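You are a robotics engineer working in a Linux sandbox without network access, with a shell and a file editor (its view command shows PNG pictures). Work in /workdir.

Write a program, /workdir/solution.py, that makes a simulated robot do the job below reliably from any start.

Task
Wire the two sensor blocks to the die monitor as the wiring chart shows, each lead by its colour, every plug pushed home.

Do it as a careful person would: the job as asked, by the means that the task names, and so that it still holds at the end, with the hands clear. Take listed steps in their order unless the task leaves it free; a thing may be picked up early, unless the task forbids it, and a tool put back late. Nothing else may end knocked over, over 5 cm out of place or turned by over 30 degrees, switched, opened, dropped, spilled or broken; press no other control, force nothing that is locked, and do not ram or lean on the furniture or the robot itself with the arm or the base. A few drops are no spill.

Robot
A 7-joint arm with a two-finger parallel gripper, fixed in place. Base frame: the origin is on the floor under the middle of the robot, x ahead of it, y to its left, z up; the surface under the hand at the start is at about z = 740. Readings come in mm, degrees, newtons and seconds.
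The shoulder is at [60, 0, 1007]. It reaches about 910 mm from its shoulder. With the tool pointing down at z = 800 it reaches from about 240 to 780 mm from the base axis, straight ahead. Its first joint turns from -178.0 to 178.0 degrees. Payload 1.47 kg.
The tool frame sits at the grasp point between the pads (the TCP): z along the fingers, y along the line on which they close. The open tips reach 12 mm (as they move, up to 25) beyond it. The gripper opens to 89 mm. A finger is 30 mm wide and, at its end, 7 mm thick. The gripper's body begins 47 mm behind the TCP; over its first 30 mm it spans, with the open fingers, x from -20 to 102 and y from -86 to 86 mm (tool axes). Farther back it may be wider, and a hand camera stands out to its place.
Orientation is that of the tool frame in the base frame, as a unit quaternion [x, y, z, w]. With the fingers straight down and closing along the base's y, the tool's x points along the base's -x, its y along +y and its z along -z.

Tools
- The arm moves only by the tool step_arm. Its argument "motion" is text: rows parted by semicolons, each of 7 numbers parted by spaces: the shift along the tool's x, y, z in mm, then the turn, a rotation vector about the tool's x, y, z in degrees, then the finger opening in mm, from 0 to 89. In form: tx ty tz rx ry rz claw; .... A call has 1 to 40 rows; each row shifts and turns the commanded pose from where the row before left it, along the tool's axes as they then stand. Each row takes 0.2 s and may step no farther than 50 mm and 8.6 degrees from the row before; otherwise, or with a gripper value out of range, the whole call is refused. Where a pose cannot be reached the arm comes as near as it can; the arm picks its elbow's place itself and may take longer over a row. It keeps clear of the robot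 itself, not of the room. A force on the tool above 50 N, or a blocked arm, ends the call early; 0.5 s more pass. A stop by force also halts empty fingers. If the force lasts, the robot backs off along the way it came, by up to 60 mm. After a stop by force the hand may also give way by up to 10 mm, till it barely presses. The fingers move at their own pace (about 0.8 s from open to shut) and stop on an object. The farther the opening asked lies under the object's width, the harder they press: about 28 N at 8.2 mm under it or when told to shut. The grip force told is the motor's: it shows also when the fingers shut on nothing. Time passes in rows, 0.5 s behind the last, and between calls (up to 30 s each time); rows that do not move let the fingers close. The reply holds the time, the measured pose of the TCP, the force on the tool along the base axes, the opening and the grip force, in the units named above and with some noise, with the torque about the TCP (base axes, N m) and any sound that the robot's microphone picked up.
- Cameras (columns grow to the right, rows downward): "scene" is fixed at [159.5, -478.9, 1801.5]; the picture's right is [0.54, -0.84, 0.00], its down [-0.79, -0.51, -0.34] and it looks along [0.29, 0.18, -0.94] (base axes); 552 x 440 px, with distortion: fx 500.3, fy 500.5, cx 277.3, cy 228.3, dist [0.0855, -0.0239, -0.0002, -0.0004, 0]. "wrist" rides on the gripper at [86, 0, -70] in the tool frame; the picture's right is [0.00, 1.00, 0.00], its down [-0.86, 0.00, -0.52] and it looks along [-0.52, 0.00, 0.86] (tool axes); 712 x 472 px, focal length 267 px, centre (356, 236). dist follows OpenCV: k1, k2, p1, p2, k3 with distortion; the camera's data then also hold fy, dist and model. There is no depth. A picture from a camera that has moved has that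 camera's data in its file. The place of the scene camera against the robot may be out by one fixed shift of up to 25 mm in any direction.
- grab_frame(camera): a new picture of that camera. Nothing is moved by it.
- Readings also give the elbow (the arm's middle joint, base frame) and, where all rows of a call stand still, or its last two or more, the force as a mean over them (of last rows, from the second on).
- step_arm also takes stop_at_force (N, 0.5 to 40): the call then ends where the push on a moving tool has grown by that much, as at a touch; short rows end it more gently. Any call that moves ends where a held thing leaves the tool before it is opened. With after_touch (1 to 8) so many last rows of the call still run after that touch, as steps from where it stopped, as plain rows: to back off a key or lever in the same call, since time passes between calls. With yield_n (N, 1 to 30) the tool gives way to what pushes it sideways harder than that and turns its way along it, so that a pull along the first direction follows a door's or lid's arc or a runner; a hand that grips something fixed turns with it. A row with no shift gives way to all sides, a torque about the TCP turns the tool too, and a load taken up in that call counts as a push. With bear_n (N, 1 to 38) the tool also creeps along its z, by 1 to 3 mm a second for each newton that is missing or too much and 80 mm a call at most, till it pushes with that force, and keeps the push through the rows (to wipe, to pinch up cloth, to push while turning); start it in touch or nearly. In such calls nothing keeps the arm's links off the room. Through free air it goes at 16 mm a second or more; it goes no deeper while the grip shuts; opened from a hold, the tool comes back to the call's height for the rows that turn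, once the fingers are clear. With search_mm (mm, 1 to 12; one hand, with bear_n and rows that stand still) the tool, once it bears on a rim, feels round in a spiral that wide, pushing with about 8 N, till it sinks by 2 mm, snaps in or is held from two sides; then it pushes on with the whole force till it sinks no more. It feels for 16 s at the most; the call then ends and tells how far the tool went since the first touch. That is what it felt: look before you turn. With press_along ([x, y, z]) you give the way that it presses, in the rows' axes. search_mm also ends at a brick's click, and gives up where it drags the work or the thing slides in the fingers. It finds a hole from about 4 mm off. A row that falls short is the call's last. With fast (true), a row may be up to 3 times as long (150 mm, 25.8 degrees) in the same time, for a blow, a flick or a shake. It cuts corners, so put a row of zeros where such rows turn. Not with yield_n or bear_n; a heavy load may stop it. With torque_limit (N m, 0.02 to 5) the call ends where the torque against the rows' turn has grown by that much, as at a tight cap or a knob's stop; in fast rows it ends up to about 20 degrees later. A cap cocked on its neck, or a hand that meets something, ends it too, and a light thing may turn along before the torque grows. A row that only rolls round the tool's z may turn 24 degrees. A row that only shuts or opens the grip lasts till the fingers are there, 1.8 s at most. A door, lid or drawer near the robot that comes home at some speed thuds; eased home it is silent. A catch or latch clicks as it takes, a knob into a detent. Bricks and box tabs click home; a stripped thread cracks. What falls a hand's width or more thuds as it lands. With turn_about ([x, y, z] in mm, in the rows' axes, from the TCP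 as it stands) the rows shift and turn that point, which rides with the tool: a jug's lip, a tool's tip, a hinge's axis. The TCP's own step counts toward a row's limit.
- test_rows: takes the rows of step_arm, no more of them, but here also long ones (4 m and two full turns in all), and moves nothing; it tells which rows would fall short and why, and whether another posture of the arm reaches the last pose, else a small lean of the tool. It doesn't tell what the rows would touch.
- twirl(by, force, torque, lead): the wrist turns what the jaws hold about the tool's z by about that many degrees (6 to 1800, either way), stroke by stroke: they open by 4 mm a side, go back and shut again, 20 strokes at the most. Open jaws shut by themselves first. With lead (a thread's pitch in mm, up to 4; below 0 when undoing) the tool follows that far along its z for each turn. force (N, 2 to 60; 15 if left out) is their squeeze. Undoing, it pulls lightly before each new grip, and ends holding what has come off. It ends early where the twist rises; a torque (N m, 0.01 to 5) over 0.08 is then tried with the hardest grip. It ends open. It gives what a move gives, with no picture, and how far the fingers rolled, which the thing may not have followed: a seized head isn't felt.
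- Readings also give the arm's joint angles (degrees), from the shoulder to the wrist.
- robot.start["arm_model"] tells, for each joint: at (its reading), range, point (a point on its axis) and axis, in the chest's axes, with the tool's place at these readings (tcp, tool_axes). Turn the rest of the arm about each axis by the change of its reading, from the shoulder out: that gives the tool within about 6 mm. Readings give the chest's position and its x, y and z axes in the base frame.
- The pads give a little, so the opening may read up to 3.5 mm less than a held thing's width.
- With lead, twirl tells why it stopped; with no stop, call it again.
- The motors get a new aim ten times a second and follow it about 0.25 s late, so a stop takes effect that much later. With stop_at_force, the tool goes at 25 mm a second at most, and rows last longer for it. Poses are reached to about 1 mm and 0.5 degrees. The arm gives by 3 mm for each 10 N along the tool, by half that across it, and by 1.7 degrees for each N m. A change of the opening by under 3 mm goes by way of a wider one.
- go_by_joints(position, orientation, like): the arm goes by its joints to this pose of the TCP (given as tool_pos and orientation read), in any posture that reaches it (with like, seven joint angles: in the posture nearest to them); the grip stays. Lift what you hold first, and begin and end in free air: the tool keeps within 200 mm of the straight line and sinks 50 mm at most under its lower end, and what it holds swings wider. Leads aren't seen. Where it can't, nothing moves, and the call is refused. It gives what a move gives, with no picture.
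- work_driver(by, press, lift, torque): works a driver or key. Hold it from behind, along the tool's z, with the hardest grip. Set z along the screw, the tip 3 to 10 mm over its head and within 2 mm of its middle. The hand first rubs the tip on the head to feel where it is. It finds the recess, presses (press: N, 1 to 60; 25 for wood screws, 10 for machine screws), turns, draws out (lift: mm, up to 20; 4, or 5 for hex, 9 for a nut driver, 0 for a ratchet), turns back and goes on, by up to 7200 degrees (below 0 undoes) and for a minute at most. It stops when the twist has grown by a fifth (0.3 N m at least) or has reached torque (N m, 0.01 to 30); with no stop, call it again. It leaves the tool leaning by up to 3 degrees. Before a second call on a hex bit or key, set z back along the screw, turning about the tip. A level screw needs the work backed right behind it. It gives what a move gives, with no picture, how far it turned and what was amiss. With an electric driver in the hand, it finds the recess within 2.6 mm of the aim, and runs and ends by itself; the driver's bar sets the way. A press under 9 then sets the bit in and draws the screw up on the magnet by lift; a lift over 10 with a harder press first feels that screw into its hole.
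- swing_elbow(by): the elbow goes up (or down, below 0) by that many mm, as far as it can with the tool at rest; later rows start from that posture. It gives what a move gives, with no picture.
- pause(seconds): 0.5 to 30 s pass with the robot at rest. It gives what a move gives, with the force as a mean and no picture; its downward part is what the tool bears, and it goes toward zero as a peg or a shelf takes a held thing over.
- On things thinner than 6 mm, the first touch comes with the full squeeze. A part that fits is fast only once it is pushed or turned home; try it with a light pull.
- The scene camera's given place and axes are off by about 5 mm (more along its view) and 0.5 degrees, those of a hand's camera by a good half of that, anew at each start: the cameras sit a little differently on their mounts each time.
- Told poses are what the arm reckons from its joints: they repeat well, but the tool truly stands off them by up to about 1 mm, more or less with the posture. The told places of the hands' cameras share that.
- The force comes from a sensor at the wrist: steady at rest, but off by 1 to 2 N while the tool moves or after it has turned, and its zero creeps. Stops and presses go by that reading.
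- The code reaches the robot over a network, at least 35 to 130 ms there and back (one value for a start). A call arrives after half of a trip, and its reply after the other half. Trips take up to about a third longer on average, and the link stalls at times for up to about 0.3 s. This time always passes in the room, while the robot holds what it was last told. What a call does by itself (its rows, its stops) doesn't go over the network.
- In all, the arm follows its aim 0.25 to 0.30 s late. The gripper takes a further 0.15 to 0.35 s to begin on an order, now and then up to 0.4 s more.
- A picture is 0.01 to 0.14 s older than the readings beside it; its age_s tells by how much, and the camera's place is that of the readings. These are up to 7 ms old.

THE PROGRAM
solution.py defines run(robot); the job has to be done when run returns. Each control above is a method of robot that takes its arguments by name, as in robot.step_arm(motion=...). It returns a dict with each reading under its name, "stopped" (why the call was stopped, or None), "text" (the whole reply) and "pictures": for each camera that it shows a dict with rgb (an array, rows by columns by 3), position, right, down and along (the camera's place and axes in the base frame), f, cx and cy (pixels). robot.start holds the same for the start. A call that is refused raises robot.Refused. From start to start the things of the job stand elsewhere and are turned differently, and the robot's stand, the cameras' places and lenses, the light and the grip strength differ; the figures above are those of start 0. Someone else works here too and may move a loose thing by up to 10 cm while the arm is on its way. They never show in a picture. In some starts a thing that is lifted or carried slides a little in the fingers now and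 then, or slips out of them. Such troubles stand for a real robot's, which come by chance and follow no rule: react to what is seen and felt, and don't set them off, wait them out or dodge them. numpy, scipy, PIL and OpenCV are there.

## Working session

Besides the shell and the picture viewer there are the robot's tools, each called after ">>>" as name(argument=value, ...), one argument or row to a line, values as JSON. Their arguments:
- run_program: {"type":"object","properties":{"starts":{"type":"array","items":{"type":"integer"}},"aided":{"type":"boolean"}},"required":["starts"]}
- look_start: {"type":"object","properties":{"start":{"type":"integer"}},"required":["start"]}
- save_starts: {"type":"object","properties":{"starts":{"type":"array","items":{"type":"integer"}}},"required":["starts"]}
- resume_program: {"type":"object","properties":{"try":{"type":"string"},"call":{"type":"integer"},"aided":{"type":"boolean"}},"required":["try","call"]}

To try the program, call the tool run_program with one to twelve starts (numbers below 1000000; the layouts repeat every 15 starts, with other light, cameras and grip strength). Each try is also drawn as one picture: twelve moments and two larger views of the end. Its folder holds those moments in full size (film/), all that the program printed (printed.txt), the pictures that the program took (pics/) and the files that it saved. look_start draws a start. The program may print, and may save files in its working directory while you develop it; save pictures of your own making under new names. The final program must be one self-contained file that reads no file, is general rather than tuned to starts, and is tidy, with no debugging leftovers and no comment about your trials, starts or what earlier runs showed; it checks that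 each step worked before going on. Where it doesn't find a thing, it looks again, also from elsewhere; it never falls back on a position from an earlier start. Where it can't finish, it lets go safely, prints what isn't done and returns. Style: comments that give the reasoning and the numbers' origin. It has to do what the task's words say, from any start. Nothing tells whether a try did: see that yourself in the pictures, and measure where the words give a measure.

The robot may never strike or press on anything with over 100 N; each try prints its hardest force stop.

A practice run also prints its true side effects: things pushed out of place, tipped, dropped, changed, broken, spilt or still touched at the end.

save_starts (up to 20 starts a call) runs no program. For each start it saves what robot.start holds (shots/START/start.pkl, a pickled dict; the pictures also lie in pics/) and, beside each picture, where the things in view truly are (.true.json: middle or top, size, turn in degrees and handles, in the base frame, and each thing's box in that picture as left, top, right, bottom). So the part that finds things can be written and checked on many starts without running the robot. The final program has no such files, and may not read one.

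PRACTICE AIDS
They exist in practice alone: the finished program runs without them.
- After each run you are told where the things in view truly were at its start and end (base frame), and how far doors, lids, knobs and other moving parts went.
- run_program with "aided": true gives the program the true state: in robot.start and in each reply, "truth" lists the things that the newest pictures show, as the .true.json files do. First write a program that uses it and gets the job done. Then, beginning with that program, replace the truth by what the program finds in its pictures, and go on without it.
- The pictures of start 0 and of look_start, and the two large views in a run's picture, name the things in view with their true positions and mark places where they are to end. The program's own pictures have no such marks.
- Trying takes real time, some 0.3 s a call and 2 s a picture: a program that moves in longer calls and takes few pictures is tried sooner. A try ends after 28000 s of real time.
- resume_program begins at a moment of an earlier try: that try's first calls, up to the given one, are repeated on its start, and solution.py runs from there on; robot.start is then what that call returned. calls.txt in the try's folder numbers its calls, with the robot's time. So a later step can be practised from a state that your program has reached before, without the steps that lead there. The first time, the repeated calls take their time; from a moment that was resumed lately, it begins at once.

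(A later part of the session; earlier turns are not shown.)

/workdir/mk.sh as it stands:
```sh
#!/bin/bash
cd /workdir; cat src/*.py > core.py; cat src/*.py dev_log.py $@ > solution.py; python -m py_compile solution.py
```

```bash
cd /workdir && sed -n 830,1280p fin.py
```

```text
    return clearance(pose[:3] + hand_points(2 * PLUG_R) @ attitude(0, tilt).T, ()) > 2.5


# ================================================================ the job
# One way to go on: `grasp` is None where the plug first has to be drawn out by its cable.
Option = namedtuple("Option", "rank name plug grasp scan plugs")


class Job:
    def __init__(self, robot):
        self.robot, self.arm = robot, Arm(robot)
        self.wiring, self.grey = None, None
        self.seated = set()
        self.setbacks = dict.fromkeys(SOCKET_Y, 0)
        self.failed = []            # where the fingers did not get hold of a plug

    # ------------------------------------------------------------ looking
    def find_boxes(self):
        """A first fix on the row of boxes.  The scene camera only tells which way to look."""
        arm = self.arm
        _, x, y, _ = spot_row(View(self.robot.start["pictures"]["scene"], Frame()))
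        guess = np.degrees(np.arctan2(y - arm.shoulder[1], x - arm.shoulder[0]))
        for azimuth in (guess, 0, 50, -50, 100, -100):
            arm.frame = Frame((*arm.shoulder[:2], TABLE_Z), azimuth)
            arm.swing_to([400, 0, 270, 0, 45, 0])
            picture = arm.look().picture
            _, x, y, heading = spot_row(View(picture, Frame()))
            frame, _, (rings,) = fit_row([picture], Frame((x, y, TABLE_Z), heading), arm.mount, 10, 0.01)
            if rings >= 6:
                arm.frame = frame
                return picture
        raise Trouble("the monitor and the sensor blocks were not found")

    def survey(self):
        """Read the chart, and calibrate on views of the sockets from several headings."""
        arm = self.arm
        pictures = [self.find_boxes()]
        for pose in ([-60, 0, 230, 0, 75, 0], [-30, 100, 240, 10, 70, 0], [-30, -100, 240, -10, 70, 0],
                     [-20, 0, 200, 0, 80, 0], [-120, 0, 230, 0, 75, 0]):
            arm.swing_to(pose)
            pictures.append(arm.look().picture)
            wiring = read_chart(pictures[-1]["rgb"])
            if wiring:
                break
        else:
            raise Trouble("the wiring chart could not be read")
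        for side in (1, -1):
            arm.swing_to([-130, 150 * side, 180, -60 * side, 0, 0])
            for x, y, z, heading in ((-110, 150, 125, -65), (-75, 120, 120, -120)):
                arm.go([x, y * side, z, heading * side, 0, 0], rest=1)
                pictures.append(arm.look().picture)
            arm.shift([-30, 0, 60])
        for slack, freedom in ((10, 0.3), (4, 1.0)):
            arm.frame, arm.mount, rings = fit_row(pictures, arm.frame, arm.mount, slack, freedom)
        if min(sum(rings[:-4]), sum(rings[-4:-2]), sum(rings[-2:])) < 4:
            raise Trouble("too few sockets were seen to calibrate the camera")
        self.wiring = wiring

    def scan(self):
        view = self.arm.look()
        if self.grey is None:
            self.grey = table_grey(view)
        return Scan(view, self.grey, [box_corners(box, 1.0) for box in BOXES]
                    + [seated_corners(name) for name in self.seated])

    def inspect(self, names):
        """{socket: gap} for those of one box's sockets that hold their plug, from close above."""
        arm, gaps = self.arm, {}
        middle = np.mean([SOCKET_Y[name] for name in names])
        for x, y in ((-112, middle), (-130, middle + 40), (-130, middle - 40)):
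            try:
                arm.swing_to([x, y, 170, 0, 12, 0])
                arm.go([x, y, 110, 0, 12, 0], rest=1)
            except Trouble:
                continue
            scan = Scan(arm.look(), self.grey)
            arm.shift([0, 0, 60])
            seen = {name: scan.gap(name, self.wiring[name]) for name in names}
            seen = {name: gap for name, gap in seen.items() if gap is not None}
            # All gaps of one picture share the error of the camera's place, some 0.6 mm at most.
            shared = np.clip(min(seen.values(), default=0), -0.6, 0.6)
            gaps = {**{name: gap - shared for name, gap in seen.items()}, **gaps}
            if self.seated & set(names) <= set(gaps):
                break
        return gaps

    def inspect_all(self):
        return {**self.inspect("DEF"), **self.inspect("123456"), **self.inspect("ABC")}

    # ------------------------------------------------------------ choosing
    def mate(self, name):
        return next(other for other in SOCKET_Y if other != name and self.wiring[other] == self.wiring[name])

    def belongs(self, plug, name, plugs):
        """Whether this loose plug is the one for this socket.  Of a lead's two ends, the
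        one that lies and points farther outward goes to the sensor block."""
        if plug.colour != self.wiring[name]:
            return False
        side = np.sign(SOCKET_Y[self.mate(name) if name.isdigit() else name])
        ends = [plug] + [other for other in without(plugs, plug)
                         if other.colour == plug.colour and other.score > 0.7]
        outward = [side * (end.point + 100 * direction(end.heading))[1] for end in ends]
        is_outer = outward[0] > (outward[1] if len(ends) > 1 else 200)
        return self.mate(name) in self.seated or is_outer != name.isdigit()

    def plan(self, scan, plug, plugs):
        return plan_grasp(self.arm, scan, plug, without(plugs, plug), self.seated, self.failed)

    def other_end(self, name, plugs):
        """Where the cable of this socket's plug comes from: the lead's other plug, or the
        foot of the arch in front of it if that is plugged in."""
        mate = self.mate(name)
        if mate in self.seated:
            return np.array([-110, SOCKET_Y[mate], PLUG_R])
        ends = [plug.point for plug in plugs if self.belongs(plug, mate, plugs)]
        return ends[0] if ends else np.array([-150, 1.5 * SOCKET_Y[mate], PLUG_R])

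    def path(self, name, plugs):
        """Where the cable from this socket will lie."""
        end = self.other_end(name, plugs)
        path = cable_path(name, end)
        return np.r_[path, [end]] if self.mate(name) in self.seated else path

    def options(self, scan, plugs, names):
        """What could be done next for these sockets.  A plugged-in cable arches over the
        table, so the plug to take first is one whose cable buries no other plug; of several
        such, the one that the others would bury."""
        paths = {name: self.path(name, plugs) for name in names}
        for name, plug in itertools.product(names, plugs):
            if not self.belongs(plug, name, plugs):
                continue
            # Above a cost of 3 another lead is near the fingers, above 10 right under them.
            # After a setback, every second try is by the cable unless the plug lies clear.
            grasp, setbacks = self.plan(scan, plug, plugs), self.setbacks[name]
            if grasp and grasp.cost > (3 if setbacks % 2 else 10 + setbacks):
                grasp = None
            buries = sum(burial(other, paths[name]) for other in plugs
                         if other.colour != plug.colour and other.score > 0.6)
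            buried = sum(burial(plug, paths[other]) for other in names if other != name)
            rank = (10 * buries - 2 * buried + (grasp.cost / 2 if grasp else 6) + 1.5 * setbacks
                    + 30 * max(0.75 - plug.score, 0) + plug.point[0] / -100)
            yield Option(rank, name, plug, grasp, scan, plugs)

    # ------------------------------------------------------------ handling
    def hover(self, grasp):
        """Bring the hand to 90 mm above a grasp, where the camera has the place in full view."""
        arm = self.arm
        above = backed_off(grasp.pose, 90)
        arm.swing_to(above + [*(-30 * direction(arm.bearing(above))[:2]), 55, 0, 0, 0])
        arm.claw = grasp.opening
        arm.go(above, rest=1)

    def take(self, grasp, widths):
        """Come down by feel and shut the fingers on something of a width in this range."""
        arm = self.arm
        arm.claw = grasp.opening
        arm.go(backed_off(grasp.pose, 75), backed_off(grasp.pose, 50))
        if not arm.move(backed_off(grasp.pose, 8), step=5, stop_at_force=5):
            arm.move(grasp.pose, step=2, stop_at_force=4)
        short = np.linalg.norm(arm.position - grasp.pose[:3])
        width = arm.grip(0) if short < 7 or widths == CABLE_WIDTHS else arm.claw    # a cable may lie high
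        if short < 7 and 0 <= width - widths[1] < 5:        # a cable as well: let it lie, grip higher
            arm.grip(grasp.opening)
            arm.move(backed_off(arm.pose, 3), step=2)
            width = arm.grip(0)
        if not widths[0] < width < widths[1]:
            self.failed.append(grasp.pose[:3])
            raise Trouble(f"no grip: the fingers stood {short:.0f} mm short and {width:.0f} mm apart")

    def let_go(self, height):
        """Open no wider than the gaps between the plugs allow, and rise by feel.  If a loop
        of cable has caught on a finger, sink back towards the boxes, where the loop is open."""
        arm = self.arm
        arm.grip(min(arm.reply["opening"] + 10, 24))
        for force in (5, 5, 8, 12, 20):
            up = backed_off(arm.pose, np.clip(125 - arm.position[2], 0, 70))
            top = [min(up[0], -60), up[1], max(up[2], height), *up[3:]]
            if not arm.move(up, top, step=5, stop_at_force=force):
                break
            arm.shift([np.clip(-75 - arm.position[0], 0, 25), 0, -12], step=5, stop_at_force=force)
        arm.grip(WIDE_OPEN)

    def pick(self, option):
        """Look at a plug from close by, grip it and raise it over the seated ones.
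        Returns the plug as it lay, the other loose plugs and the hold."""
        arm, plug = self.arm, option.plug
        self.hover(option.grasp)
        scan = self.scan()
        close = scan.refine(plug.colour, np.array([*plug.point[:2], plug.heading]))
        if close.score < 0.3:
            raise Trouble("the plug is no longer where it was seen")
        plug = close if close.score > 0.6 else plug
        plugs = scan.plugs()        # the fingers may hide some that were seen from higher up
        plugs += [seen for seen in option.plugs if len(without(plugs, seen)) == len(plugs)]
        grasp = self.plan(scan, plug, plugs)
        if not grasp:
            raise Trouble("there is no room for the fingers")
        self.take(grasp, PLUG_WIDTHS)
        centre, axis = (plug.point - arm.position) @ arm.axes, direction(plug.heading) @ arm.axes
        hold = np.array([centre[0], 0, centre[2], np.degrees(np.arctan2(axis[2], axis[0]))])
        down = arm.pose
        if arm.move(backed_off(down, 62), step=5, stop_at_force=SNAG) and arm.grip(0) > PLUG_WIDTHS[0]:
            arm.move(down, step=5, stop_at_force=5)
            raise Trouble("the lead is caught")
        self.confirm_held()
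        if arm.position[0] > -70:       # away from the boxes, before the hand turns
            arm.shift([-70 - arm.position[0], 0, 0], step=5, stop_at_force=SNAG)
        return plug, without(plugs, plug), hold

    def set_down(self, place, hold):
        """Back away from the boxes and lay the plug, if it is still held, on the table at `place`."""
        arm = self.arm
        if arm.grip(0) < CABLE_WIDTHS[0]:
            return
        back = [min(arm.position[0], -75), *arm.pose[1:]]
        arm.move(back, [*back[:2], max(back[2], 90), *back[3:]], step=5, stop_at_force=20)
        heading = arm.heading + wrap(place.heading - arm.heading)
        tilt = np.clip(hold[3], 0, 30)
        goal = np.array([*(place.point - attitude(heading, tilt) @ hold[:3]), heading, tilt, 0])
        arm.move(goal + [0, 0, 62, 0, 0, 0], step=10, stop_at_force=SNAG)
        arm.shift([0, 0, goal[2] - arm.position[2]], step=4, stop_at_force=4)

    def push(self):
        """Push the plug in, and listen for the snap.  It snaps at about 14 N; the way asked
        for allows for the arm's give, some 0.5 mm a newton."""
        self.arm.shift([36, 0, 0], step=2, stop_at_force=20)
        return self.arm.heard("snap")

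    def confirm_held(self):
        if self.arm.reply["opening"] < PLUG_WIDTHS[0]:
            raise Trouble("the plug slipped out of the fingers")

    def feel_for_hole(self, name, tip, tilt):
        """Let the nose feel its way into the hole; returns where the tip then proves to be."""
        arm = self.arm
        arm.go(lined_up(name, tip, tilt, -8), step=4)
        arm.move(lined_up(name, tip, tilt, 16), step=2, stop_at_force=5)
        arm.send([[0] * 6] * 3, bear_n=6, search_mm=7, press_along=arm.axes[0].tolist())
        error = arm.position - lined_up(name, tip, tilt, 7)[:3]      # 6 N take the nose 7 mm in
        found = arm.reply["stopped"] or np.linalg.norm(error[1:]) < 3.5     # a miss ends 6 mm out
        arm.shift([-16, 0, 0], step=4)
        if not found:
            raise Trouble("the plug did not find the hole")
        return tip - attitude(0, tilt).T @ error

    def insert(self, name, tip, tilt):
        """Push the lined-up plug home.  The hole takes it from 2 mm off, but it jams if it
        is 5 degrees off level; so if it does not snap, feel for the hole and vary the tilt."""
        arm = self.arm
        for number, lean in enumerate((0, 0, 5, -5, 10, -10)):
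            if number == 1:
                tip = self.feel_for_hole(name, tip, tilt)
            if not fits_socket(name, tip, tilt + lean):
                continue
            if number:
                arm.go(lined_up(name, tip, tilt + lean, -6), step=4, turn=4)
            start = arm.pose
            if self.push():
                return
            arm.move(start, step=4)
            self.confirm_held()
        raise Trouble("the plug did not snap in")

    def bring(self, name, hold):
        """Carry the plug to its socket, see how it sits in the fingers by now, and plug it in."""
        arm = self.arm
        ready = lined_up(name, tip_of(hold), hold[3], -35)      # nearer, the box hides the nose
        arm.go(ready + [0, 0, 30, 0, 0, 0], ready, step=10, rest=1, stop_at_force=SNAG)
        self.confirm_held()
        seen = measure_hold(arm.look(), arm.position, arm.axes, self.wiring[name], hold)
        if seen is None:
            raise Trouble("the plug is not seen straight in the fingers")
        tip, tilt = tip_of(seen), seen[3]
        # The picture gives height and pitch only to 2 mm and 3 degrees.  Unless the plug has
        # shifted by more, they are better known from the way it lay on the table.
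        if abs(tip[2] - tip_of(hold)[2]) < 2 and abs(tilt - hold[3]) < 3:
            tip[2], tilt = tip_of(hold)[2], hold[3]
        if not fits_socket(name, tip, tilt):
            raise Trouble("the plug has slid too far in the fingers")
        arm.go(lined_up(name, tip, tilt, -30), step=10)
        arm.move(lined_up(name, tip, tilt, -6), step=5, stop_at_force=10)
        self.insert(name, tip, tilt)

    def connect(self, option, aside=False):
        """Take one plug from the table and put it into its socket.  If that fails, or if it
        is only to be put `aside`, lay it down where no other cable will come."""
        plug, others, hold = self.pick(option)
        name = option.name
        # Held by its rear end, or within 1.5 mm of the fingers' ends, a plug gives way when pushed.
        firm = hold[0] < BODY - 2 and hold[2] < FINGER_TIP - 1.5
        try:
            if firm and not aside and fits_socket(name, tip_of(hold), hold[3]):
                self.bring(name, hold)
                self.seated.add(name)
        finally:
            if name not in self.seated:
                paths = [self.path(other, option.plugs) for other in SOCKET_Y if other != name
                         and (other in self.seated or other.isdigit() == name.isdigit())]
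                end = self.other_end(name, option.plugs)
                self.set_down(plan_set_down(self.arm, option.scan, plug, end, others, paths), hold)

    def push_home(self, name, gap):
        """Grip a plug that stands out of its socket, and push it the rest of the way."""
        hold = np.array([0, 0, FINGER_TIP - 5.5, 0])
        grasp = Grasp(0, lined_up(name, tip_of(hold), 0, TIP - COLLAR - gap), 24)
        self.hover(grasp)
        self.take(grasp, PLUG_WIDTHS)
        try:
            if gap < 4:         # it is past the snap already
                self.push()
            else:
                self.insert(name, tip_of(hold), 0)
            self.seated.add(name)
        except Trouble:
            self.set_down(Plug(self.wiring[name], np.array([-130, SOCKET_Y[name], PLUG_R]), 0, 1), hold)
            raise

    def tug(self, name, views):
        """Draw a plug that is hidden, hemmed in or out of reach into the open by its cable."""
        arm, mate = self.arm, self.mate(name)
        sightings = [([plug for plug in plugs if self.belongs(plug, name, plugs)],
                      scan.cable(self.wiring[name]), scan, plugs) for scan, plugs in views]
        sightings = [sighting for sighting in sightings if sighting[1]]
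        if not sightings:
            raise Trouble("neither the plug nor its cable was seen")
        mine, stretches, scan, plugs = max(sightings, key=lambda s: (bool(s[0]), len(s[1])))
        anchor = socket_point(mate) - [COLLAR, 0, 0] if mate in self.seated else self.other_end(name, plugs)
        # A plug that is not seen must be where the cable is farthest from its other end.
        end = mine[0].point if mine else max((s.point for s in stretches), key=lambda p: lengths(p - anchor))
        options = []
        for stretch in stretches:
            bearing = arm.bearing(stretch.point)
            stretch = stretch._replace(heading=bearing + wrap(2 * (stretch.heading - bearing)) / 2)
            grasp = lengths(stretch.point - end) > (45 if mine else 0) and self.plan(scan, stretch, plugs)
            if grasp:
                cost, shift = plan_pull(arm, scan, stretch, grasp, end, anchor, self.seated)
                options.append((grasp.cost + cost, grasp, shift))
        if not options:
            raise Trouble("neither the plug nor its cable can be reached")
        _, grasp, shift = min(options, key=lambda option: option[0])
        self.hover(grasp)
        self.take(grasp, CABLE_WIDTHS)
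        # It takes 9 N to pull the lead's other plug out of its socket.
        raised = backed_off(arm.pose, 12)
        arm.move(raised, raised + [*shift, 0, 0, 0], step=5, stop_at_force=4)
        if arm.reply["stopped"]:
            arm.shift(-10 * unit(shift), step=5, stop_at_force=4)       # slacken what was pulled

    # ------------------------------------------------------------ the whole
    def attempt(self, name, action, *arguments):
        """Do one action for a socket; whatever comes of it, end with the hand empty and clear."""
        try:
            action(*arguments)
        except (Trouble, self.robot.Refused) as trouble:
            print(f"Socket {name}: {trouble}.")
        self.setbacks[name] += name not in self.seated
        # A plugged-in lead can be lifted 190 mm high before it pulls.
        self.let_go(150 if name in self.seated else 230)

    def work(self, names):
        """Look for the plugs of these sockets, from several places if need be, and deal with one."""
        neediest = min(names, key=self.setbacks.get)
        side, views, options = np.sign(SOCKET_Y[neediest]), [], []
        for x, y, z, tilt in ((-205, 0 if neediest.isdigit() else 200, 280, 25),
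                              (-230, 330, 260, 20), (-230, 120, 220, 20)):
            try:
                self.arm.swing_to([x, y * side, z, 0, tilt, 0])
            except Trouble:
                continue
            scan = self.scan()
            views.append((scan, scan.plugs()))
            options = sorted([*options, *self.options(*views[-1], names)], key=lambda option: option.rank)
            if options and options[0].plug.score > 0.7:
                break
        best = options[0] if options else None
        name = best.name if best else neediest
        if best and best.grasp:
            # Where two plugs lie in each other's way, one is put aside first.
            path = self.path(name, best.plugs)
            in_the_way = [option for option in options if option.name != name and option.grasp
                          and burial(option.plug, path) > 0.7 and self.setbacks[option.name] < 2]
            best = (in_the_way or [best])[0]
            self.attempt(best.name, self.connect, best, bool(in_the_way))
        elif self.setbacks[name] and self.inspect(name):
            self.seated.add(name)       # it stayed in the socket; the last check will push it home
        else:
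            self.attempt(name, self.tug, name, views)

    def left(self):
        """The empty sockets, but for those that were given up after fifteen setbacks."""
        return [name for name in SOCKET_Y if name not in self.seated and self.setbacks[name] < 15]

    def wire_up(self):
        """The monitor's plugs go first: that draws the leads' far ends in towards the blocks.
        After every five setbacks a socket waits for the others."""
        def turn(name):
            return self.setbacks[name] // 5, 0 if name.isdigit() else 1 if SOCKET_Y[name] > 0 else 2

        while True:
            if self.arm.popped:
                self.seated, self.arm.popped = set(self.inspect_all()), False
            left = self.left()
            if not left:
                return
            self.work([name for name in left if turn(name) == min(map(turn, left))])

    def run(self):
        for tries_left in (2, 1, 0):
            try:
                self.survey()
                break
            except Trouble:
                if not tries_left:
                    raise
        pressed = set()
        for tries_left in (4, 3, 2, 1, 0):
            self.wire_up()
            gaps = self.inspect_all()
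            # Plugs that are home measure within 1 mm of it.  One that is a little beyond
            # gets one more push; if it then measures the same, that was the picture's error.
            self.seated = {name for name, gap in gaps.items() if gap < (2.0 if name in pressed else 1.0)}
            if not self.left() or not tries_left:
                return
            for name in sorted(set(gaps) - self.seated):
                pressed.add(name)
                self.attempt(name, self.push_home, name, gaps[name])


def run(robot):
    job = Job(robot)
    try:
        job.run()
    except (Trouble, robot.Refused) as trouble:
        print(f"Stopped: {trouble}.")
    missing = [name for name in SOCKET_Y if name not in job.seated]
    print("Not done: no plug is home in socket " + ", ".join(missing) if missing
          else "All twelve plugs are home, as the chart shows.")
```

```bash
cd /workdir && ./mk.sh && tail -30 solution.py && cat odd.sh && cat st2.py && ls runs | tail -8
```

```text
def note(*a):
    _NOTES.append(f'{len(_LOG):3d} '+' '.join(_fmt(x) for x in a))
class _Spy:
    def __init__(s,r): s._r=r; s.start=r.start; s.Refused=r.Refused
    def __getattr__(s,n):
        f=getattr(s._r,n)
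        def g(**k):
            try: r=f(**k)
            except s.Refused as e:
                _LOG.append((n,k,{'refused':str(e)})); note('REFUSED',n,e); raise
            _LOG.append((n,k,{a:b for a,b in r.items() if a!='pictures'}))
            extra={a:b for a,b in r.items() if a not in ('stopped','text','time','tool_pos','orientation','force','moment','opening','gripper_force','joint angles','elbow','chest position','chest axes','pictures','truth') and 'mean' not in a and 'joints allow' not in a and 'stops so far' not in a and 'stopped in' not in a and a!='heard'}
            if n=='go_by_joints': note('joints',r['joint angles'])
            extra.pop('stops so far',None)
            if r.get('heard') and 'snap' not in r['heard']: extra['heard']=r['heard']
            if extra and n!='grab_frame': note('extra',extra)
            return r
        return g
_Job=Job; _J=[]
class Job(_Job):
    def __init__(s,r): _Job.__init__(s,r); _J.append(s)
_run=run
def run(robot):
    import traceback
    try: _run(_Spy(robot))
    except Exception: print(traceback.format_exc()[-900:])
    finally:
        a=_J[0].arm
        open('notes.txt','w').write('\n'.join(_NOTES)+'\n')
        _pk.dump(dict(log=_LOG,frame=(a.frame.origin,a.frame.heading),mount=a.mount,grey=_J[0].grey),open('log.pkl','wb'))
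#!/bin/bash
# blocks with anything unusual
for d in "$@"; do echo "#### $d"; grep -v -e joints -e ' option' $d/notes.txt | cut -c1-170 | awk '/==|gaps| tug /{if(buf ~ /TROUBLE|set down|tug|felt|snag|extra|aside/) printf "%s", buf; buf=""} {buf=buf $0 "\n"} END{if(buf ~ /TROUBLE|set down|tug|felt|snag|extra|aside|pushed/) printf "%s", buf}'; done
import glob,re,sys,numpy as np
rows=[]
for f in sorted(sum((glob.glob(f'runs/{a}*/notes.txt') for a in sys.argv[1:]),[])):
    L=[l for l in open(f) if 'joints' not in l and 'option' not in l and 'extra' not in l]
    for i,l in enumerate(L):
        if ' held ' in l and i+1<len(L) and 'pushed' in L[i+1]:
            n=[float(x) for x in re.findall(r'-?\d+\.?\d*',l)]
            if len(n)>=10: rows.append((f[5:16],int(n[0]),n[1],*n[2:6],*n[6:10],'snap' in L[i+1]))
R=np.array([r[2:] for r in rows],float)
print(len(R),'first push ok',R[:,-1].mean())
print('width hist',np.histogram(R[R[:,-1]==1,0],np.arange(12.5,17.6,.5))[0])
for r in rows:
    if not r[-1] or abs(r[3])>5 or r[5]>22.3 or r[2]>15.3 or r[2]<13.4 or abs(r[10]-r[6])>3 or abs(r[7]-r[3])>3: print(r)
016_start74
016_start75
016_start88
016_start90
017_start50
018_start50
019_start73
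020_start58
```

>>> run_program(
  starts=[53,57,61,64,65,70,71,77,133,120,80,84],
)

```text
start 53: the program ran to its end; ended at 520 s after 246 calls; force stops 0; side effects: none; picture: runs/021_start53/film.png
truly, at the start (base frame, mm): yellow sensor lead middle [191.0, 411.0, 743.0]; yellow plug middle [55.0, 527.0, 747.0], turned 50.0 degrees; yellow plug middle [327.0, 296.0, 747.0], turned -130.0 degrees; red sensor lead middle [254.0, 515.0, 745.0]; red plug middle [104.0, 607.0, 747.0], turned 53.0 degrees; red plug middle [401.0, 420.0, 747.0], turned -130.0 degrees; blue sensor lead middle [260.0, 533.0, 743.0]; blue plug middle [143.0, 668.0, 747.0], turned 42.0 degrees; blue plug middle [366.0, 390.0, 747.0], turned -144.0 degrees; white sensor lead middle [570.0, 78.0, 743.0]; white plug middle [448.0, 209.0, 747.0], turned 43.0 degrees; white plug middle [692.0, -53.0, 747.0], turned -137.0 degrees; orange sensor lead middle [498.0, 108.0, 743.0]; orange plug middle [393.0, 253.0, 747.0], turned 36.0 degrees; orange plug middle [602.0, -37.0, 747.0], turned -144.0 degrees; green sensor lead middle [639.0, 171.0, 743.0]
truly, at the end (base frame, mm): yellow sensor lead middle [259.0, 454.0, 768.0]; yellow plug middle [283.0, 566.0, 780.0], turned -45.0 degrees; yellow plug middle [390.0, 460.0, 780.0], turned -45.0 degrees; red sensor lead middle [298.0, 411.0, 765.0]; red plug middle [340.0, 510.0, 780.0], turned -45.0 degrees; red plug middle [418.0, 432.0, 779.0], turned -46.0 degrees; blue sensor lead middle [310.0, 414.0, 764.0]; blue plug middle [312.0, 538.0, 780.0], turned -45.0 degrees; blue plug middle [446.0, 404.0, 780.0], turned -45.0 degrees; white sensor lead middle [468.0, 246.0, 766.0]; white plug middle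 [474.0, 375.0, 780.0], turned -45.0 degrees; white plug middle [580.0, 269.0, 779.0], turned -45.0 degrees; orange sensor lead middle [512.0, 210.0, 769.0]; orange plug middle [503.0, 347.0, 780.0], turned -45.0 degrees; orange plug middle [637.0, 213.0, 780.0], turned -45.0 degrees; green sensor lead middle [511.0, 199.0, 762.0]
All twelve plugs are home, as the chart shows.

start 57: the program ran to its end; ended at 12 s after 6 calls; force stops 0; side effects: none; picture: runs/021_start57/film.png
truly, at the start (base frame, mm): yellow sensor lead middle [223.0, 463.0, 744.0]; yellow plug middle [115.0, 606.0, 747.0], turned 36.0 degrees; yellow plug middle [340.0, 327.0, 747.0], turned -136.0 degrees; red sensor lead middle [211.0, 462.0, 743.0]; red plug middle [73.0, 566.0, 747.0], turned 43.0 degrees; red plug middle [359.0, 368.0, 747.0], turned -128.0 degrees; blue sensor lead middle [283.0, 592.0, 743.0]; blue plug middle [203.0, 752.0, 747.0], turned 27.0 degrees; blue plug middle [363.0, 432.0, 747.0], turned -153.0 degrees; white sensor lead middle [508.0, 136.0, 743.0]; white plug middle [382.0, 263.0, 747.0], turned 45.0 degrees; white plug middle [635.0, 10.0, 747.0], turned -135.0 degrees; orange sensor lead middle [536.0, 279.0, 743.0]; orange plug middle [446.0, 434.0, 747.0], turned 30.0 degrees; orange plug middle [625.0, 124.0, 747.0], turned -150.0 degrees; green sensor lead middle [631.0, 221.0, 743.0]
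truly, at the end (base frame, mm): yellow sensor lead middle [223.0, 463.0, 744.0]; yellow plug middle [115.0, 606.0, 747.0], turned 36.0 degrees; yellow plug middle [340.0, 327.0, 747.0], turned -136.0 degrees; red sensor lead middle [211.0, 462.0, 743.0]; red plug middle [73.0, 566.0, 747.0], turned 43.0 degrees; red plug middle [359.0, 368.0, 747.0], turned -128.0 degrees; blue sensor lead middle [283.0, 592.0, 743.0]; blue plug middle [203.0, 752.0, 747.0], turned 27.0 degrees; blue plug middle [363.0, 432.0, 747.0], turned -153.0 degrees; white sensor lead middle [508.0, 136.0, 743.0]; white plug middle [382.0, 263.0, 747.0], turned 45.0 degrees; white plug middle [635.0, 10.0, 747.0], turned -135.0 degrees; orange sensor lead middle [536.0, 279.0, 743.0]; orange plug middle [446.0, 434.0, 747.0], turned 30.0 degrees; orange plug middle [625.0, 124.0, 747.0], turned -150.0 degrees; green sensor lead middle [631.0, 221.0, 743.0]
Stopped: the hand did not get to its pose (54 mm off).
Not done: no plug is home in socket A, B, C, 1, 2, 3, 4, 5, 6, D, E, F

start 61: the program ran to its end; ended at 581 s after 273 calls; force stops 0; side effects: none; picture: runs/021_start61/film.png
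truly, at the start (base frame, mm): yellow sensor lead middle [240.0, 362.0, 743.0]; yellow plug middle [104.0, 478.0, 747.0], turned 49.0 degrees; yellow plug middle [375.0, 245.0, 747.0], turned -131.0 degrees; red sensor lead middle [302.0, 518.0, 743.0]; red plug middle [168.0, 636.0, 747.0], turned 48.0 degrees; red plug middle [434.0, 398.0, 747.0], turned -133.0 degrees; blue sensor lead middle [344.0, 464.0, 745.0]; blue plug middle [270.0, 627.0, 747.0], turned 23.0 degrees; blue plug middle [421.0, 303.0, 747.0], turned -155.0 degrees; white sensor lead middle [479.0, 79.0, 743.0]; white plug middle [355.0, 208.0, 747.0], turned 44.0 degrees; white plug middle [602.0, -51.0, 747.0], turned -136.0 degrees; orange sensor lead middle [623.0, 70.0, 743.0]; orange plug middle [495.0, 196.0, 747.0], turned 45.0 degrees; orange plug middle [750.0, -55.0, 747.0], turned -135.0 degrees; green sensor lead middle [690.0, 148.0, 743.0]
truly, at the end (base frame, mm): yellow sensor lead middle [330.0, 382.0, 770.0]; yellow plug middle [354.0, 496.0, 780.0], turned -45.0 degrees; yellow plug middle [460.0, 390.0, 780.0], turned -45.0 degrees; red sensor lead middle [366.0, 353.0, 766.0]; red plug middle [411.0, 439.0, 780.0], turned -45.0 degrees; red plug middle [488.0, 361.0, 780.0], turned -46.0 degrees; blue sensor lead middle [380.0, 345.0, 767.0]; blue plug middle [382.0, 467.0, 780.0], turned -45.0 degrees; blue plug middle [517.0, 333.0, 780.0], turned -46.0 degrees; white sensor lead middle [538.0, 175.0, 770.0]; white plug middle [545.0, 305.0, 780.0], turned -45.0 degrees; white plug middle [651.0, 199.0, 780.0], turned -45.0 degrees; orange sensor lead middle [583.0, 139.0, 768.0]; orange plug middle [573.0, 276.0, 780.0], turned -45.0 degrees; orange plug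 middle [708.0, 142.0, 780.0], turned -45.0 degrees; green sensor lead middle [582.0, 128.0, 762.0]
Socket 1: no grip: the fingers stood 7 mm short and 24 mm apart.
All twelve plugs are home, as the chart shows.

start 64: the program ran to its end; ended at 581 s after 284 calls; force stops 0; side effects: none; picture: runs/021_start64/film.png
truly, at the start (base frame, mm): yellow sensor lead middle [121.0, 552.0, 744.0]; yellow plug middle [-8.0, 677.0, 747.0], turned 43.0 degrees; yellow plug middle [235.0, 415.0, 747.0], turned -137.0 degrees; red sensor lead middle [178.0, 502.0, 743.0]; red plug middle [36.0, 612.0, 747.0], turned 52.0 degrees; red plug middle [319.0, 393.0, 747.0], turned -128.0 degrees; blue sensor lead middle [295.0, 540.0, 743.0]; blue plug middle [176.0, 674.0, 747.0], turned 42.0 degrees; blue plug middle [414.0, 406.0, 747.0], turned -138.0 degrees; white sensor lead middle [465.0, 118.0, 743.0]; white plug middle [327.0, 232.0, 747.0], turned 50.0 degrees; white plug middle [602.0, 3.0, 747.0], turned -130.0 degrees; orange sensor lead middle [399.0, 170.0, 744.0]; orange plug middle [270.0, 292.0, 747.0], turned 44.0 degrees; orange plug middle [521.0, 36.0, 747.0], turned -136.0 degrees; green sensor lead middle [645.0, 239.0, 743.0]
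truly, at the end (base frame, mm): yellow sensor lead middle [225.0, 487.0, 767.0]; yellow plug middle [248.0, 602.0, 780.0], turned -45.0 degrees; yellow plug middle [354.0, 496.0, 780.0], turned -45.0 degrees; red sensor lead middle [262.0, 447.0, 766.0]; red plug middle [305.0, 545.0, 780.0], turned -45.0 degrees; red plug middle [382.0, 467.0, 780.0], turned -45.0 degrees; blue sensor lead middle [274.0, 449.0, 767.0]; blue plug middle [276.0, 573.0, 780.0], turned -45.0 degrees; blue plug middle [411.0, 439.0, 780.0], turned -46.0 degrees; white sensor lead middle [432.0, 280.0, 771.0]; white plug middle [439.0, 411.0, 780.0], turned -45.0 degrees; white plug middle [545.0, 305.0, 780.0], turned -45.0 degrees; orange sensor lead middle [477.0, 245.0, 769.0]; orange plug middle [467.0, 382.0, 780.0], turned -45.0 degrees; orange plug middle [602.0, 248.0, 780.0], turned -45.0 degrees; green sensor lead middle [471.0, 238.0, 762.0]
All twelve plugs are home, as the chart shows.

start 65: the program ran to its end; ended at 627 s after 301 calls; force stops 0; side effects: none; picture: runs/021_start65/film.png
truly, at the start (base frame, mm): yellow sensor lead middle [203.0, 468.0, 743.0]; yellow plug middle [88.0, 605.0, 747.0], turned 40.0 degrees; yellow plug middle [318.0, 331.0, 747.0], turned -140.0 degrees; red sensor lead middle [237.0, 513.0, 743.0]; red plug middle [128.0, 655.0, 747.0], turned 37.0 degrees; red plug middle [345.0, 371.0, 747.0], turned -143.0 degrees; blue sensor lead middle [288.0, 545.0, 743.0]; blue plug middle [172.0, 681.0, 747.0], turned 40.0 degrees; blue plug middle [403.0, 408.0, 747.0], turned -140.0 degrees; white sensor lead middle [635.0, 129.0, 743.0]; white plug middle [477.0, 214.0, 747.0], turned 62.0 degrees;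 white plug middle [792.0, 45.0, 747.0], turned -118.0 degrees; orange sensor lead middle [580.0, 286.0, 743.0]; orange plug middle [456.0, 415.0, 747.0], turned 44.0 degrees; orange plug middle [703.0, 157.0, 747.0], turned -136.0 degrees; green sensor lead middle [668.0, 225.0, 744.0]
truly, at the end (base frame, mm): yellow sensor lead middle [295.0, 489.0, 767.0]; yellow plug middle [319.0, 602.0, 780.0], turned -45.0 degrees; yellow plug middle [425.0, 496.0, 780.0], turned -45.0 degrees; red sensor lead middle [333.0, 446.0, 764.0]; red plug middle [375.0, 545.0, 779.0], turned -45.0 degrees; red plug middle [453.0, 467.0, 780.0], turned -45.0 degrees; blue sensor lead middle [345.0, 449.0, 764.0]; blue plug middle [347.0, 573.0, 780.0], turned -45.0 degrees; blue plug middle [481.0, 439.0, 780.0], turned -45.0 degrees; white sensor lead middle [503.0, 281.0, 767.0]; white plug middle [510.0, 411.0, 780.0], turned -45.0 degrees; white plug middle [616.0, 305.0, 780.0], turned -45.0 degrees; orange sensor lead middle [551.0, 246.0, 764.0]; orange plug middle [538.0, 382.0, 780.0], turned -45.0 degrees; orange plug middle [672.0, 248.0, 780.0], turned -45.0 degrees; green sensor lead middle [546.0, 235.0, 764.0]
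All twelve plugs are home, as the chart shows.

start 70: the program ran to its end; ended at 627 s after 303 calls; force stops 0; side effects: none; picture: runs/021_start70/film.png
truly, at the start (base frame, mm): yellow sensor lead middle [267.0, 325.0, 743.0]; yellow plug middle [122.0, 430.0, 747.0], turned 54.0 degrees; yellow plug middle [412.0, 221.0, 747.0], turned -126.0 degrees; red sensor lead middle [334.0, 353.0, 743.0]; red plug middle [199.0, 471.0, 747.0], turned 49.0 degrees; red plug middle [469.0, 236.0, 747.0], turned -131.0 degrees; blue sensor lead middle [424.0, 428.0, 743.0]; blue plug middle [353.0, 591.0, 747.0], turned 25.0 degrees; blue plug middle [504.0, 266.0, 747.0], turned -155.0 degrees; white sensor lead middle [588.0, 23.0, 743.0]; white plug middle [450.0, 136.0, 747.0], turned 51.0 degrees; white plug middle [727.0, -89.0, 747.0], turned -129.0 degrees; orange sensor lead middle [511.0, 46.0, 743.0]; orange plug middle [390.0, 178.0, 747.0], turned 43.0 degrees; orange plug middle [633.0, -85.0, 747.0], turned -137.0 degrees; green sensor lead middle [704.0, 79.0, 743.0]
truly, at the end (base frame, mm): yellow sensor lead middle [368.0, 342.0, 768.0]; yellow plug middle [390.0, 460.0, 780.0], turned -45.0 degrees; yellow plug middle [496.0, 354.0, 780.0], turned -45.0 degrees; red sensor lead middle [403.0, 306.0, 767.0]; red plug middle [446.0, 404.0, 780.0], turned -45.0 degrees; red plug middle [524.0, 326.0, 780.0], turned -45.0 degrees; blue sensor lead middle [415.0, 310.0, 768.0]; blue plug middle [418.0, 432.0, 780.0], turned -45.0 degrees; blue plug middle [552.0, 298.0, 780.0], turned -45.0 degrees; white sensor lead middle [574.0, 140.0, 766.0]; white plug middle [580.0, 269.0, 780.0], turned -45.0 degrees; white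 plug middle [687.0, 163.0, 780.0], turned -45.0 degrees; orange sensor lead middle [618.0, 104.0, 769.0]; orange plug middle [609.0, 241.0, 780.0], turned -45.0 degrees; orange plug middle [743.0, 107.0, 780.0], turned -45.0 degrees; green sensor lead middle [617.0, 93.0, 763.0]
Socket B: the plug slipped out of the fingers.
All twelve plugs are home, as the chart shows.

start 71: the program ran to its end; ended at 641 s after 301 calls; force stops 0; side effects: none; picture: runs/021_start71/film.png
truly, at the start (base frame, mm): yellow sensor lead middle [215.0, 367.0, 743.0]; yellow plug middle [99.0, 504.0, 747.0], turned 40.0 degrees; yellow plug middle [330.0, 231.0, 747.0], turned -140.0 degrees; red sensor lead middle [254.0, 415.0, 743.0]; red plug middle [124.0, 537.0, 747.0], turned 47.0 degrees; red plug middle [385.0, 293.0, 747.0], turned -133.0 degrees; blue sensor lead middle [291.0, 444.0, 743.0]; blue plug middle [162.0, 568.0, 747.0], turned 46.0 degrees; blue plug middle [420.0, 320.0, 747.0], turned -134.0 degrees; white sensor lead middle [513.0, 61.0, 743.0]; white plug middle [387.0, 187.0, 747.0], turned 45.0 degrees; white plug middle [640.0, -65.0, 747.0], turned -135.0 degrees; orange sensor lead middle [608.0, 129.0, 743.0]; orange plug middle [531.0, 286.0, 747.0], turned 32.0 degrees; orange plug middle [698.0, -16.0, 747.0], turned -137.0 degrees; green sensor lead middle [596.0, 138.0, 745.0]
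truly, at the end (base frame, mm): yellow sensor lead middle [295.0, 418.0, 768.0]; yellow plug middle [319.0, 531.0, 780.0], turned -45.0 degrees; yellow plug middle [425.0, 425.0, 780.0], turned -45.0 degrees; red sensor lead middle [333.0, 375.0, 766.0]; red plug middle [375.0, 474.0, 780.0], turned -45.0 degrees; red plug middle [453.0, 397.0, 780.0], turned -45.0 degrees; blue sensor lead middle [345.0, 378.0, 765.0]; blue plug middle [347.0, 503.0, 780.0], turned -45.0 degrees; blue plug middle [481.0, 368.0, 780.0], turned -45.0 degrees; white sensor lead middle [502.0, 210.0, 771.0]; white plug middle [510.0, 340.0, 780.0], turned -45.0 degrees; white plug middle [616.0, 234.0, 779.0], turned -45.0 degrees; orange sensor lead middle [545.0, 176.0, 769.0]; orange plug middle [538.0, 312.0, 780.0], turned -44.0 degrees; orange plug middle [672.0, 177.0, 780.0], turned -45.0 degrees; green sensor lead middle [547.0, 163.0, 767.0]
All twelve plugs are home, as the chart shows.

start 77: the program ran to its end; ended at 590 s after 284 calls; force stops 0; side effects: none; picture: runs/021_start77/film.png
truly, at the start (base frame, mm): yellow sensor lead middle [254.0, 435.0, 743.0]; yellow plug middle [120.0, 553.0, 747.0], turned 49.0 degrees; yellow plug middle [389.0, 317.0, 747.0], turned -131.0 degrees; red sensor lead middle [416.0, 458.0, 743.0]; red plug middle [283.0, 577.0, 747.0], turned 48.0 degrees; red plug middle [550.0, 339.0, 747.0], turned -132.0 degrees; blue sensor lead middle [347.0, 575.0, 743.0]; blue plug middle [252.0, 727.0, 747.0], turned 32.0 degrees; blue plug middle [442.0, 424.0, 747.0], turned -148.0 degrees; white sensor lead middle [687.0, 125.0, 743.0]; white plug middle [556.0, 246.0, 747.0], turned 47.0 degrees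; white plug middle [817.0, 1.0, 747.0], turned -134.0 degrees; orange sensor lead middle [573.0, 101.0, 743.0]; orange plug middle [471.0, 248.0, 747.0], turned 35.0 degrees; orange plug middle [676.0, -46.0, 747.0], turned -145.0 degrees; green sensor lead middle [574.0, 248.0, 743.0]
truly, at the end (base frame, mm): yellow sensor lead middle [331.0, 454.0, 767.0]; yellow plug middle [354.0, 566.0, 780.0], turned -45.0 degrees; yellow plug middle [460.0, 460.0, 780.0], turned -45.0 degrees; red sensor lead middle [396.0, 440.0, 758.0]; red plug middle [411.0, 510.0, 780.0], turned -45.0 degrees; red plug middle [489.0, 432.0, 779.0], turned -45.0 degrees; blue sensor lead middle [391.0, 432.0, 764.0]; blue plug middle [382.0, 538.0, 780.0], turned -45.0 degrees; blue plug middle [516.0, 404.0, 780.0], turned -46.0 degrees; white sensor lead middle [542.0, 251.0, 771.0]; white plug middle [545.0, 375.0, 779.0], turned -59.0 degrees; white plug middle [651.0, 269.0, 780.0], turned 135.0 degrees; orange sensor lead middle [578.0, 220.0, 762.0]; orange plug middle [573.0, 347.0, 780.0], turned -45.0 degrees; orange plug middle [708.0, 213.0, 780.0], turned -45.0 degrees; green sensor lead middle [589.0, 203.0, 762.0]
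All twelve plugs are home, as the chart shows.

start 133: the program ran to its end; ended at 678 s after 313 calls; force stops 0; side effects: none; picture: runs/021_start133/film.png
truly, at the start (base frame, mm): yellow sensor lead middle [464.0, 445.0, 743.0]; yellow plug middle [329.0, 563.0, 747.0], turned 54.0 degrees; yellow plug middle [577.0, 307.0, 747.0], turned -146.0 degrees; red sensor lead middle [288.0, 468.0, 743.0]; red plug middle [157.0, 589.0, 747.0], turned 47.0 degrees; red plug middle [420.0, 346.0, 747.0], turned -133.0 degrees; blue sensor lead middle [338.0, 512.0, 743.0]; blue plug middle [231.0, 654.0, 747.0], turned 37.0 degrees; blue plug middle [447.0, 371.0, 747.0], turned -142.0 degrees; white sensor lead middle [555.0, 96.0, 743.0]; white plug middle [423.0, 216.0, 747.0], turned 46.0 degrees; white plug middle [678.0, -35.0, 747.0], turned -134.0 degrees; orange sensor lead middle [469.0, 147.0, 748.0]; orange plug middle [345.0, 277.0, 747.0], turned 45.0 degrees; orange plug middle [597.0, 23.0, 747.0], turned -135.0 degrees; green sensor lead middle [604.0, 240.0, 743.0]
truly, at the end (base frame, mm): yellow sensor lead middle [336.0, 447.0, 765.0]; yellow plug middle [354.0, 566.0, 780.0], turned -45.0 degrees; yellow plug middle [460.0, 460.0, 780.0], turned -45.0 degrees; red sensor lead middle [365.0, 424.0, 768.0]; red plug middle [411.0, 510.0, 780.0], turned -45.0 degrees; red plug middle [489.0, 432.0, 780.0], turned -45.0 degrees; blue sensor lead middle [379.0, 413.0, 771.0]; blue plug middle [383.0, 538.0, 780.0], turned -45.0 degrees; blue plug middle [517.0, 404.0, 780.0], turned -45.0 degrees; white sensor lead middle [543.0, 241.0, 772.0]; white plug middle [545.0, 375.0, 780.0], turned -43.0 degrees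; orange sensor lead middle [581.0, 211.0, 773.0]; orange plug middle [573.0, 347.0, 780.0], turned -45.0 degrees; green sensor lead middle [579.0, 201.0, 766.0]; wiring chart middle [673.0, 666.0, 873.0], turned -56.0 degrees
All twelve plugs are home, as the chart shows.

start 120: the program ran to its end; ended at 583 s after 283 calls; force stops 0; side effects: none; picture: runs/021_start120/film.png
truly, at the start (base frame, mm): yellow sensor lead middle [372.0, -24.0, 743.0]; yellow plug middle [357.0, 154.0, 747.0], turned 5.0 degrees; yellow plug middle [388.0, -202.0, 747.0], turned -175.0 degrees; red sensor lead middle [440.0, 10.0, 743.0]; red plug middle [448.0, 189.0, 747.0], turned -3.0 degrees; red plug middle [431.0, -168.0, 747.0], turned 177.0 degrees; blue sensor lead middle [523.0, 6.0, 743.0]; blue plug middle [508.0, 185.0, 747.0], turned 5.0 degrees; blue plug middle [538.0, -172.0, 747.0], turned -175.0 degrees; white sensor lead middle [467.0, -551.0, 744.0]; white plug middle [405.0, -383.0, 748.0], turned 19.0 degrees; white plug middle [529.0, -719.0, 747.0], turned -160.0 degrees; orange sensor lead middle [436.0, -423.0, 743.0]; orange plug middle [427.0, -244.0, 747.0], turned 3.0 degrees; orange plug middle [445.0, -602.0, 747.0], turned -177.0 degrees; green sensor lead middle [485.0, -497.0, 745.0]
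truly, at the end (base frame, mm): yellow sensor lead middle [455.0, -63.0, 765.0]; yellow plug middle [551.0, 0.0, 780.0], turned -90.0 degrees; yellow plug middle [551.0, -150.0, 780.0], turned -90.0 degrees; red sensor lead middle [451.0, -120.0, 768.0]; red plug middle [551.0, -80.0, 780.0], turned -90.0 degrees; red plug middle [551.0, -190.0, 780.0], turned -90.0 degrees; blue sensor lead middle [462.0, -126.0, 765.0]; blue plug middle [551.0, -40.0, 780.0], turned -90.0 degrees; blue plug middle [551.0, -230.0, 780.0], turned -90.0 degrees; white sensor lead middle [456.0, -358.0, 763.0]; white plug middle [551.0, -270.0, 780.0], turned -90.0 degrees; white plug middle [551.0, -420.0, 780.0], turned -90.0 degrees; orange sensor lead middle [461.0, -414.0, 769.0]; orange plug middle [551.0, -310.0, 780.0], turned -90.0 degrees; orange plug middle [551.0, -500.0, 780.0], turned -90.0 degrees; green sensor lead middle [451.0, -418.0, 768.0]
All twelve plugs are home, as the chart shows.

start 80: the program ran to its end; ended at 545 s after 266 calls; force stops 0; side effects: none; picture: runs/021_start80/film.png
truly, at the start (base frame, mm): yellow sensor lead middle [203.0, 468.0, 743.0]; yellow plug middle [88.0, 605.0, 747.0], turned 40.0 degrees; yellow plug middle [318.0, 331.0, 747.0], turned -140.0 degrees; red sensor lead middle [237.0, 513.0, 743.0]; red plug middle [128.0, 655.0, 747.0], turned 37.0 degrees; red plug middle [345.0, 371.0, 747.0], turned -143.0 degrees; blue sensor lead middle [288.0, 545.0, 743.0]; blue plug middle [172.0, 681.0, 747.0], turned 40.0 degrees; blue plug middle [403.0, 408.0, 747.0], turned -140.0 degrees; white sensor lead middle [635.0, 129.0, 743.0]; white plug middle [477.0, 214.0, 747.0], turned 62.0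 degrees; white plug middle [792.0, 45.0, 747.0], turned -118.0 degrees; orange sensor lead middle [580.0, 286.0, 743.0]; orange plug middle [456.0, 415.0, 747.0], turned 44.0 degrees; orange plug middle [703.0, 157.0, 747.0], turned -136.0 degrees; green sensor lead middle [668.0, 225.0, 744.0]
truly, at the end (base frame, mm): yellow sensor lead middle [295.0, 489.0, 767.0]; yellow plug middle [319.0, 602.0, 780.0], turned -45.0 degrees; yellow plug middle [425.0, 496.0, 780.0], turned -45.0 degrees; red sensor lead middle [334.0, 446.0, 765.0]; red plug middle [375.0, 545.0, 780.0], turned -45.0 degrees; red plug middle [453.0, 467.0, 780.0], turned -45.0 degrees; blue sensor lead middle [345.0, 449.0, 765.0]; blue plug middle [347.0, 573.0, 780.0], turned -45.0 degrees; blue plug middle [481.0, 439.0, 780.0], turned -45.0 degrees; white sensor lead middle [503.0, 281.0, 769.0]; white plug middle [510.0, 411.0, 780.0], turned -45.0 degrees; white plug middle [616.0, 305.0, 780.0], turned -45.0 degrees; orange sensor lead middle [549.0, 247.0, 768.0]; orange plug middle [538.0, 382.0, 780.0], turned -45.0 degrees; orange plug middle [672.0, 248.0, 780.0], turned -45.0 degrees; green sensor lead middle [547.0, 234.0, 765.0]
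All twelve plugs are home, as the chart shows.

start 84: the program ran to its end; ended at 536 s after 264 calls; force stops 0; side effects: none; picture: runs/021_start84/film.png
truly, at the start (base frame, mm): yellow sensor lead middle [279.0, 365.0, 743.0]; yellow plug middle [165.0, 502.0, 747.0], turned 40.0 degrees; yellow plug middle [394.0, 228.0, 747.0], turned -140.0 degrees; red sensor lead middle [347.0, 550.0, 743.0]; red plug middle [217.0, 673.0, 747.0], turned 47.0 degrees; red plug middle [477.0, 427.0, 747.0], turned -133.0 degrees; blue sensor lead middle [350.0, 447.0, 743.0]; blue plug middle [229.0, 578.0, 747.0], turned 43.0 degrees; blue plug middle [472.0, 315.0, 747.0], turned -137.0 degrees; white sensor lead middle [619.0, 43.0, 743.0]; white plug middle [489.0, 166.0, 747.0], turned 46.0 degrees; white plug middle [748.0, -80.0, 747.0], turned -134.0 degrees; orange sensor lead middle [684.0, 150.0, 745.0]; orange plug middle [526.0, 237.0, 747.0], turned 57.0 degrees; orange plug middle [846.0, 74.0, 747.0], turned -115.0 degrees; green sensor lead middle [690.0, 142.0, 743.0]
truly, at the end (base frame, mm): yellow sensor lead middle [366.0, 418.0, 768.0]; yellow plug middle [390.0, 531.0, 780.0], turned -45.0 degrees; yellow plug middle [496.0, 425.0, 779.0], turned -45.0 degrees; red sensor lead middle [404.0, 378.0, 763.0]; red plug middle [446.0, 474.0, 780.0], turned -45.0 degrees; red plug middle [524.0, 397.0, 780.0], turned -45.0 degrees; blue sensor lead middle [415.0, 377.0, 768.0]; blue plug middle [418.0, 503.0, 780.0], turned -45.0 degrees; blue plug middle [552.0, 368.0, 780.0], turned -45.0 degrees; white sensor lead middle [574.0, 210.0, 768.0]; white plug middle [580.0, 340.0, 780.0], turned -45.0 degrees;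 white plug middle [687.0, 234.0, 780.0], turned -45.0 degrees; orange sensor lead middle [619.0, 175.0, 767.0]; orange plug middle [609.0, 312.0, 780.0], turned -45.0 degrees; orange plug middle [743.0, 177.0, 780.0], turned -45.0 degrees; green sensor lead middle [617.0, 163.0, 765.0]
All twelve plugs are home, as the chart shows.
```

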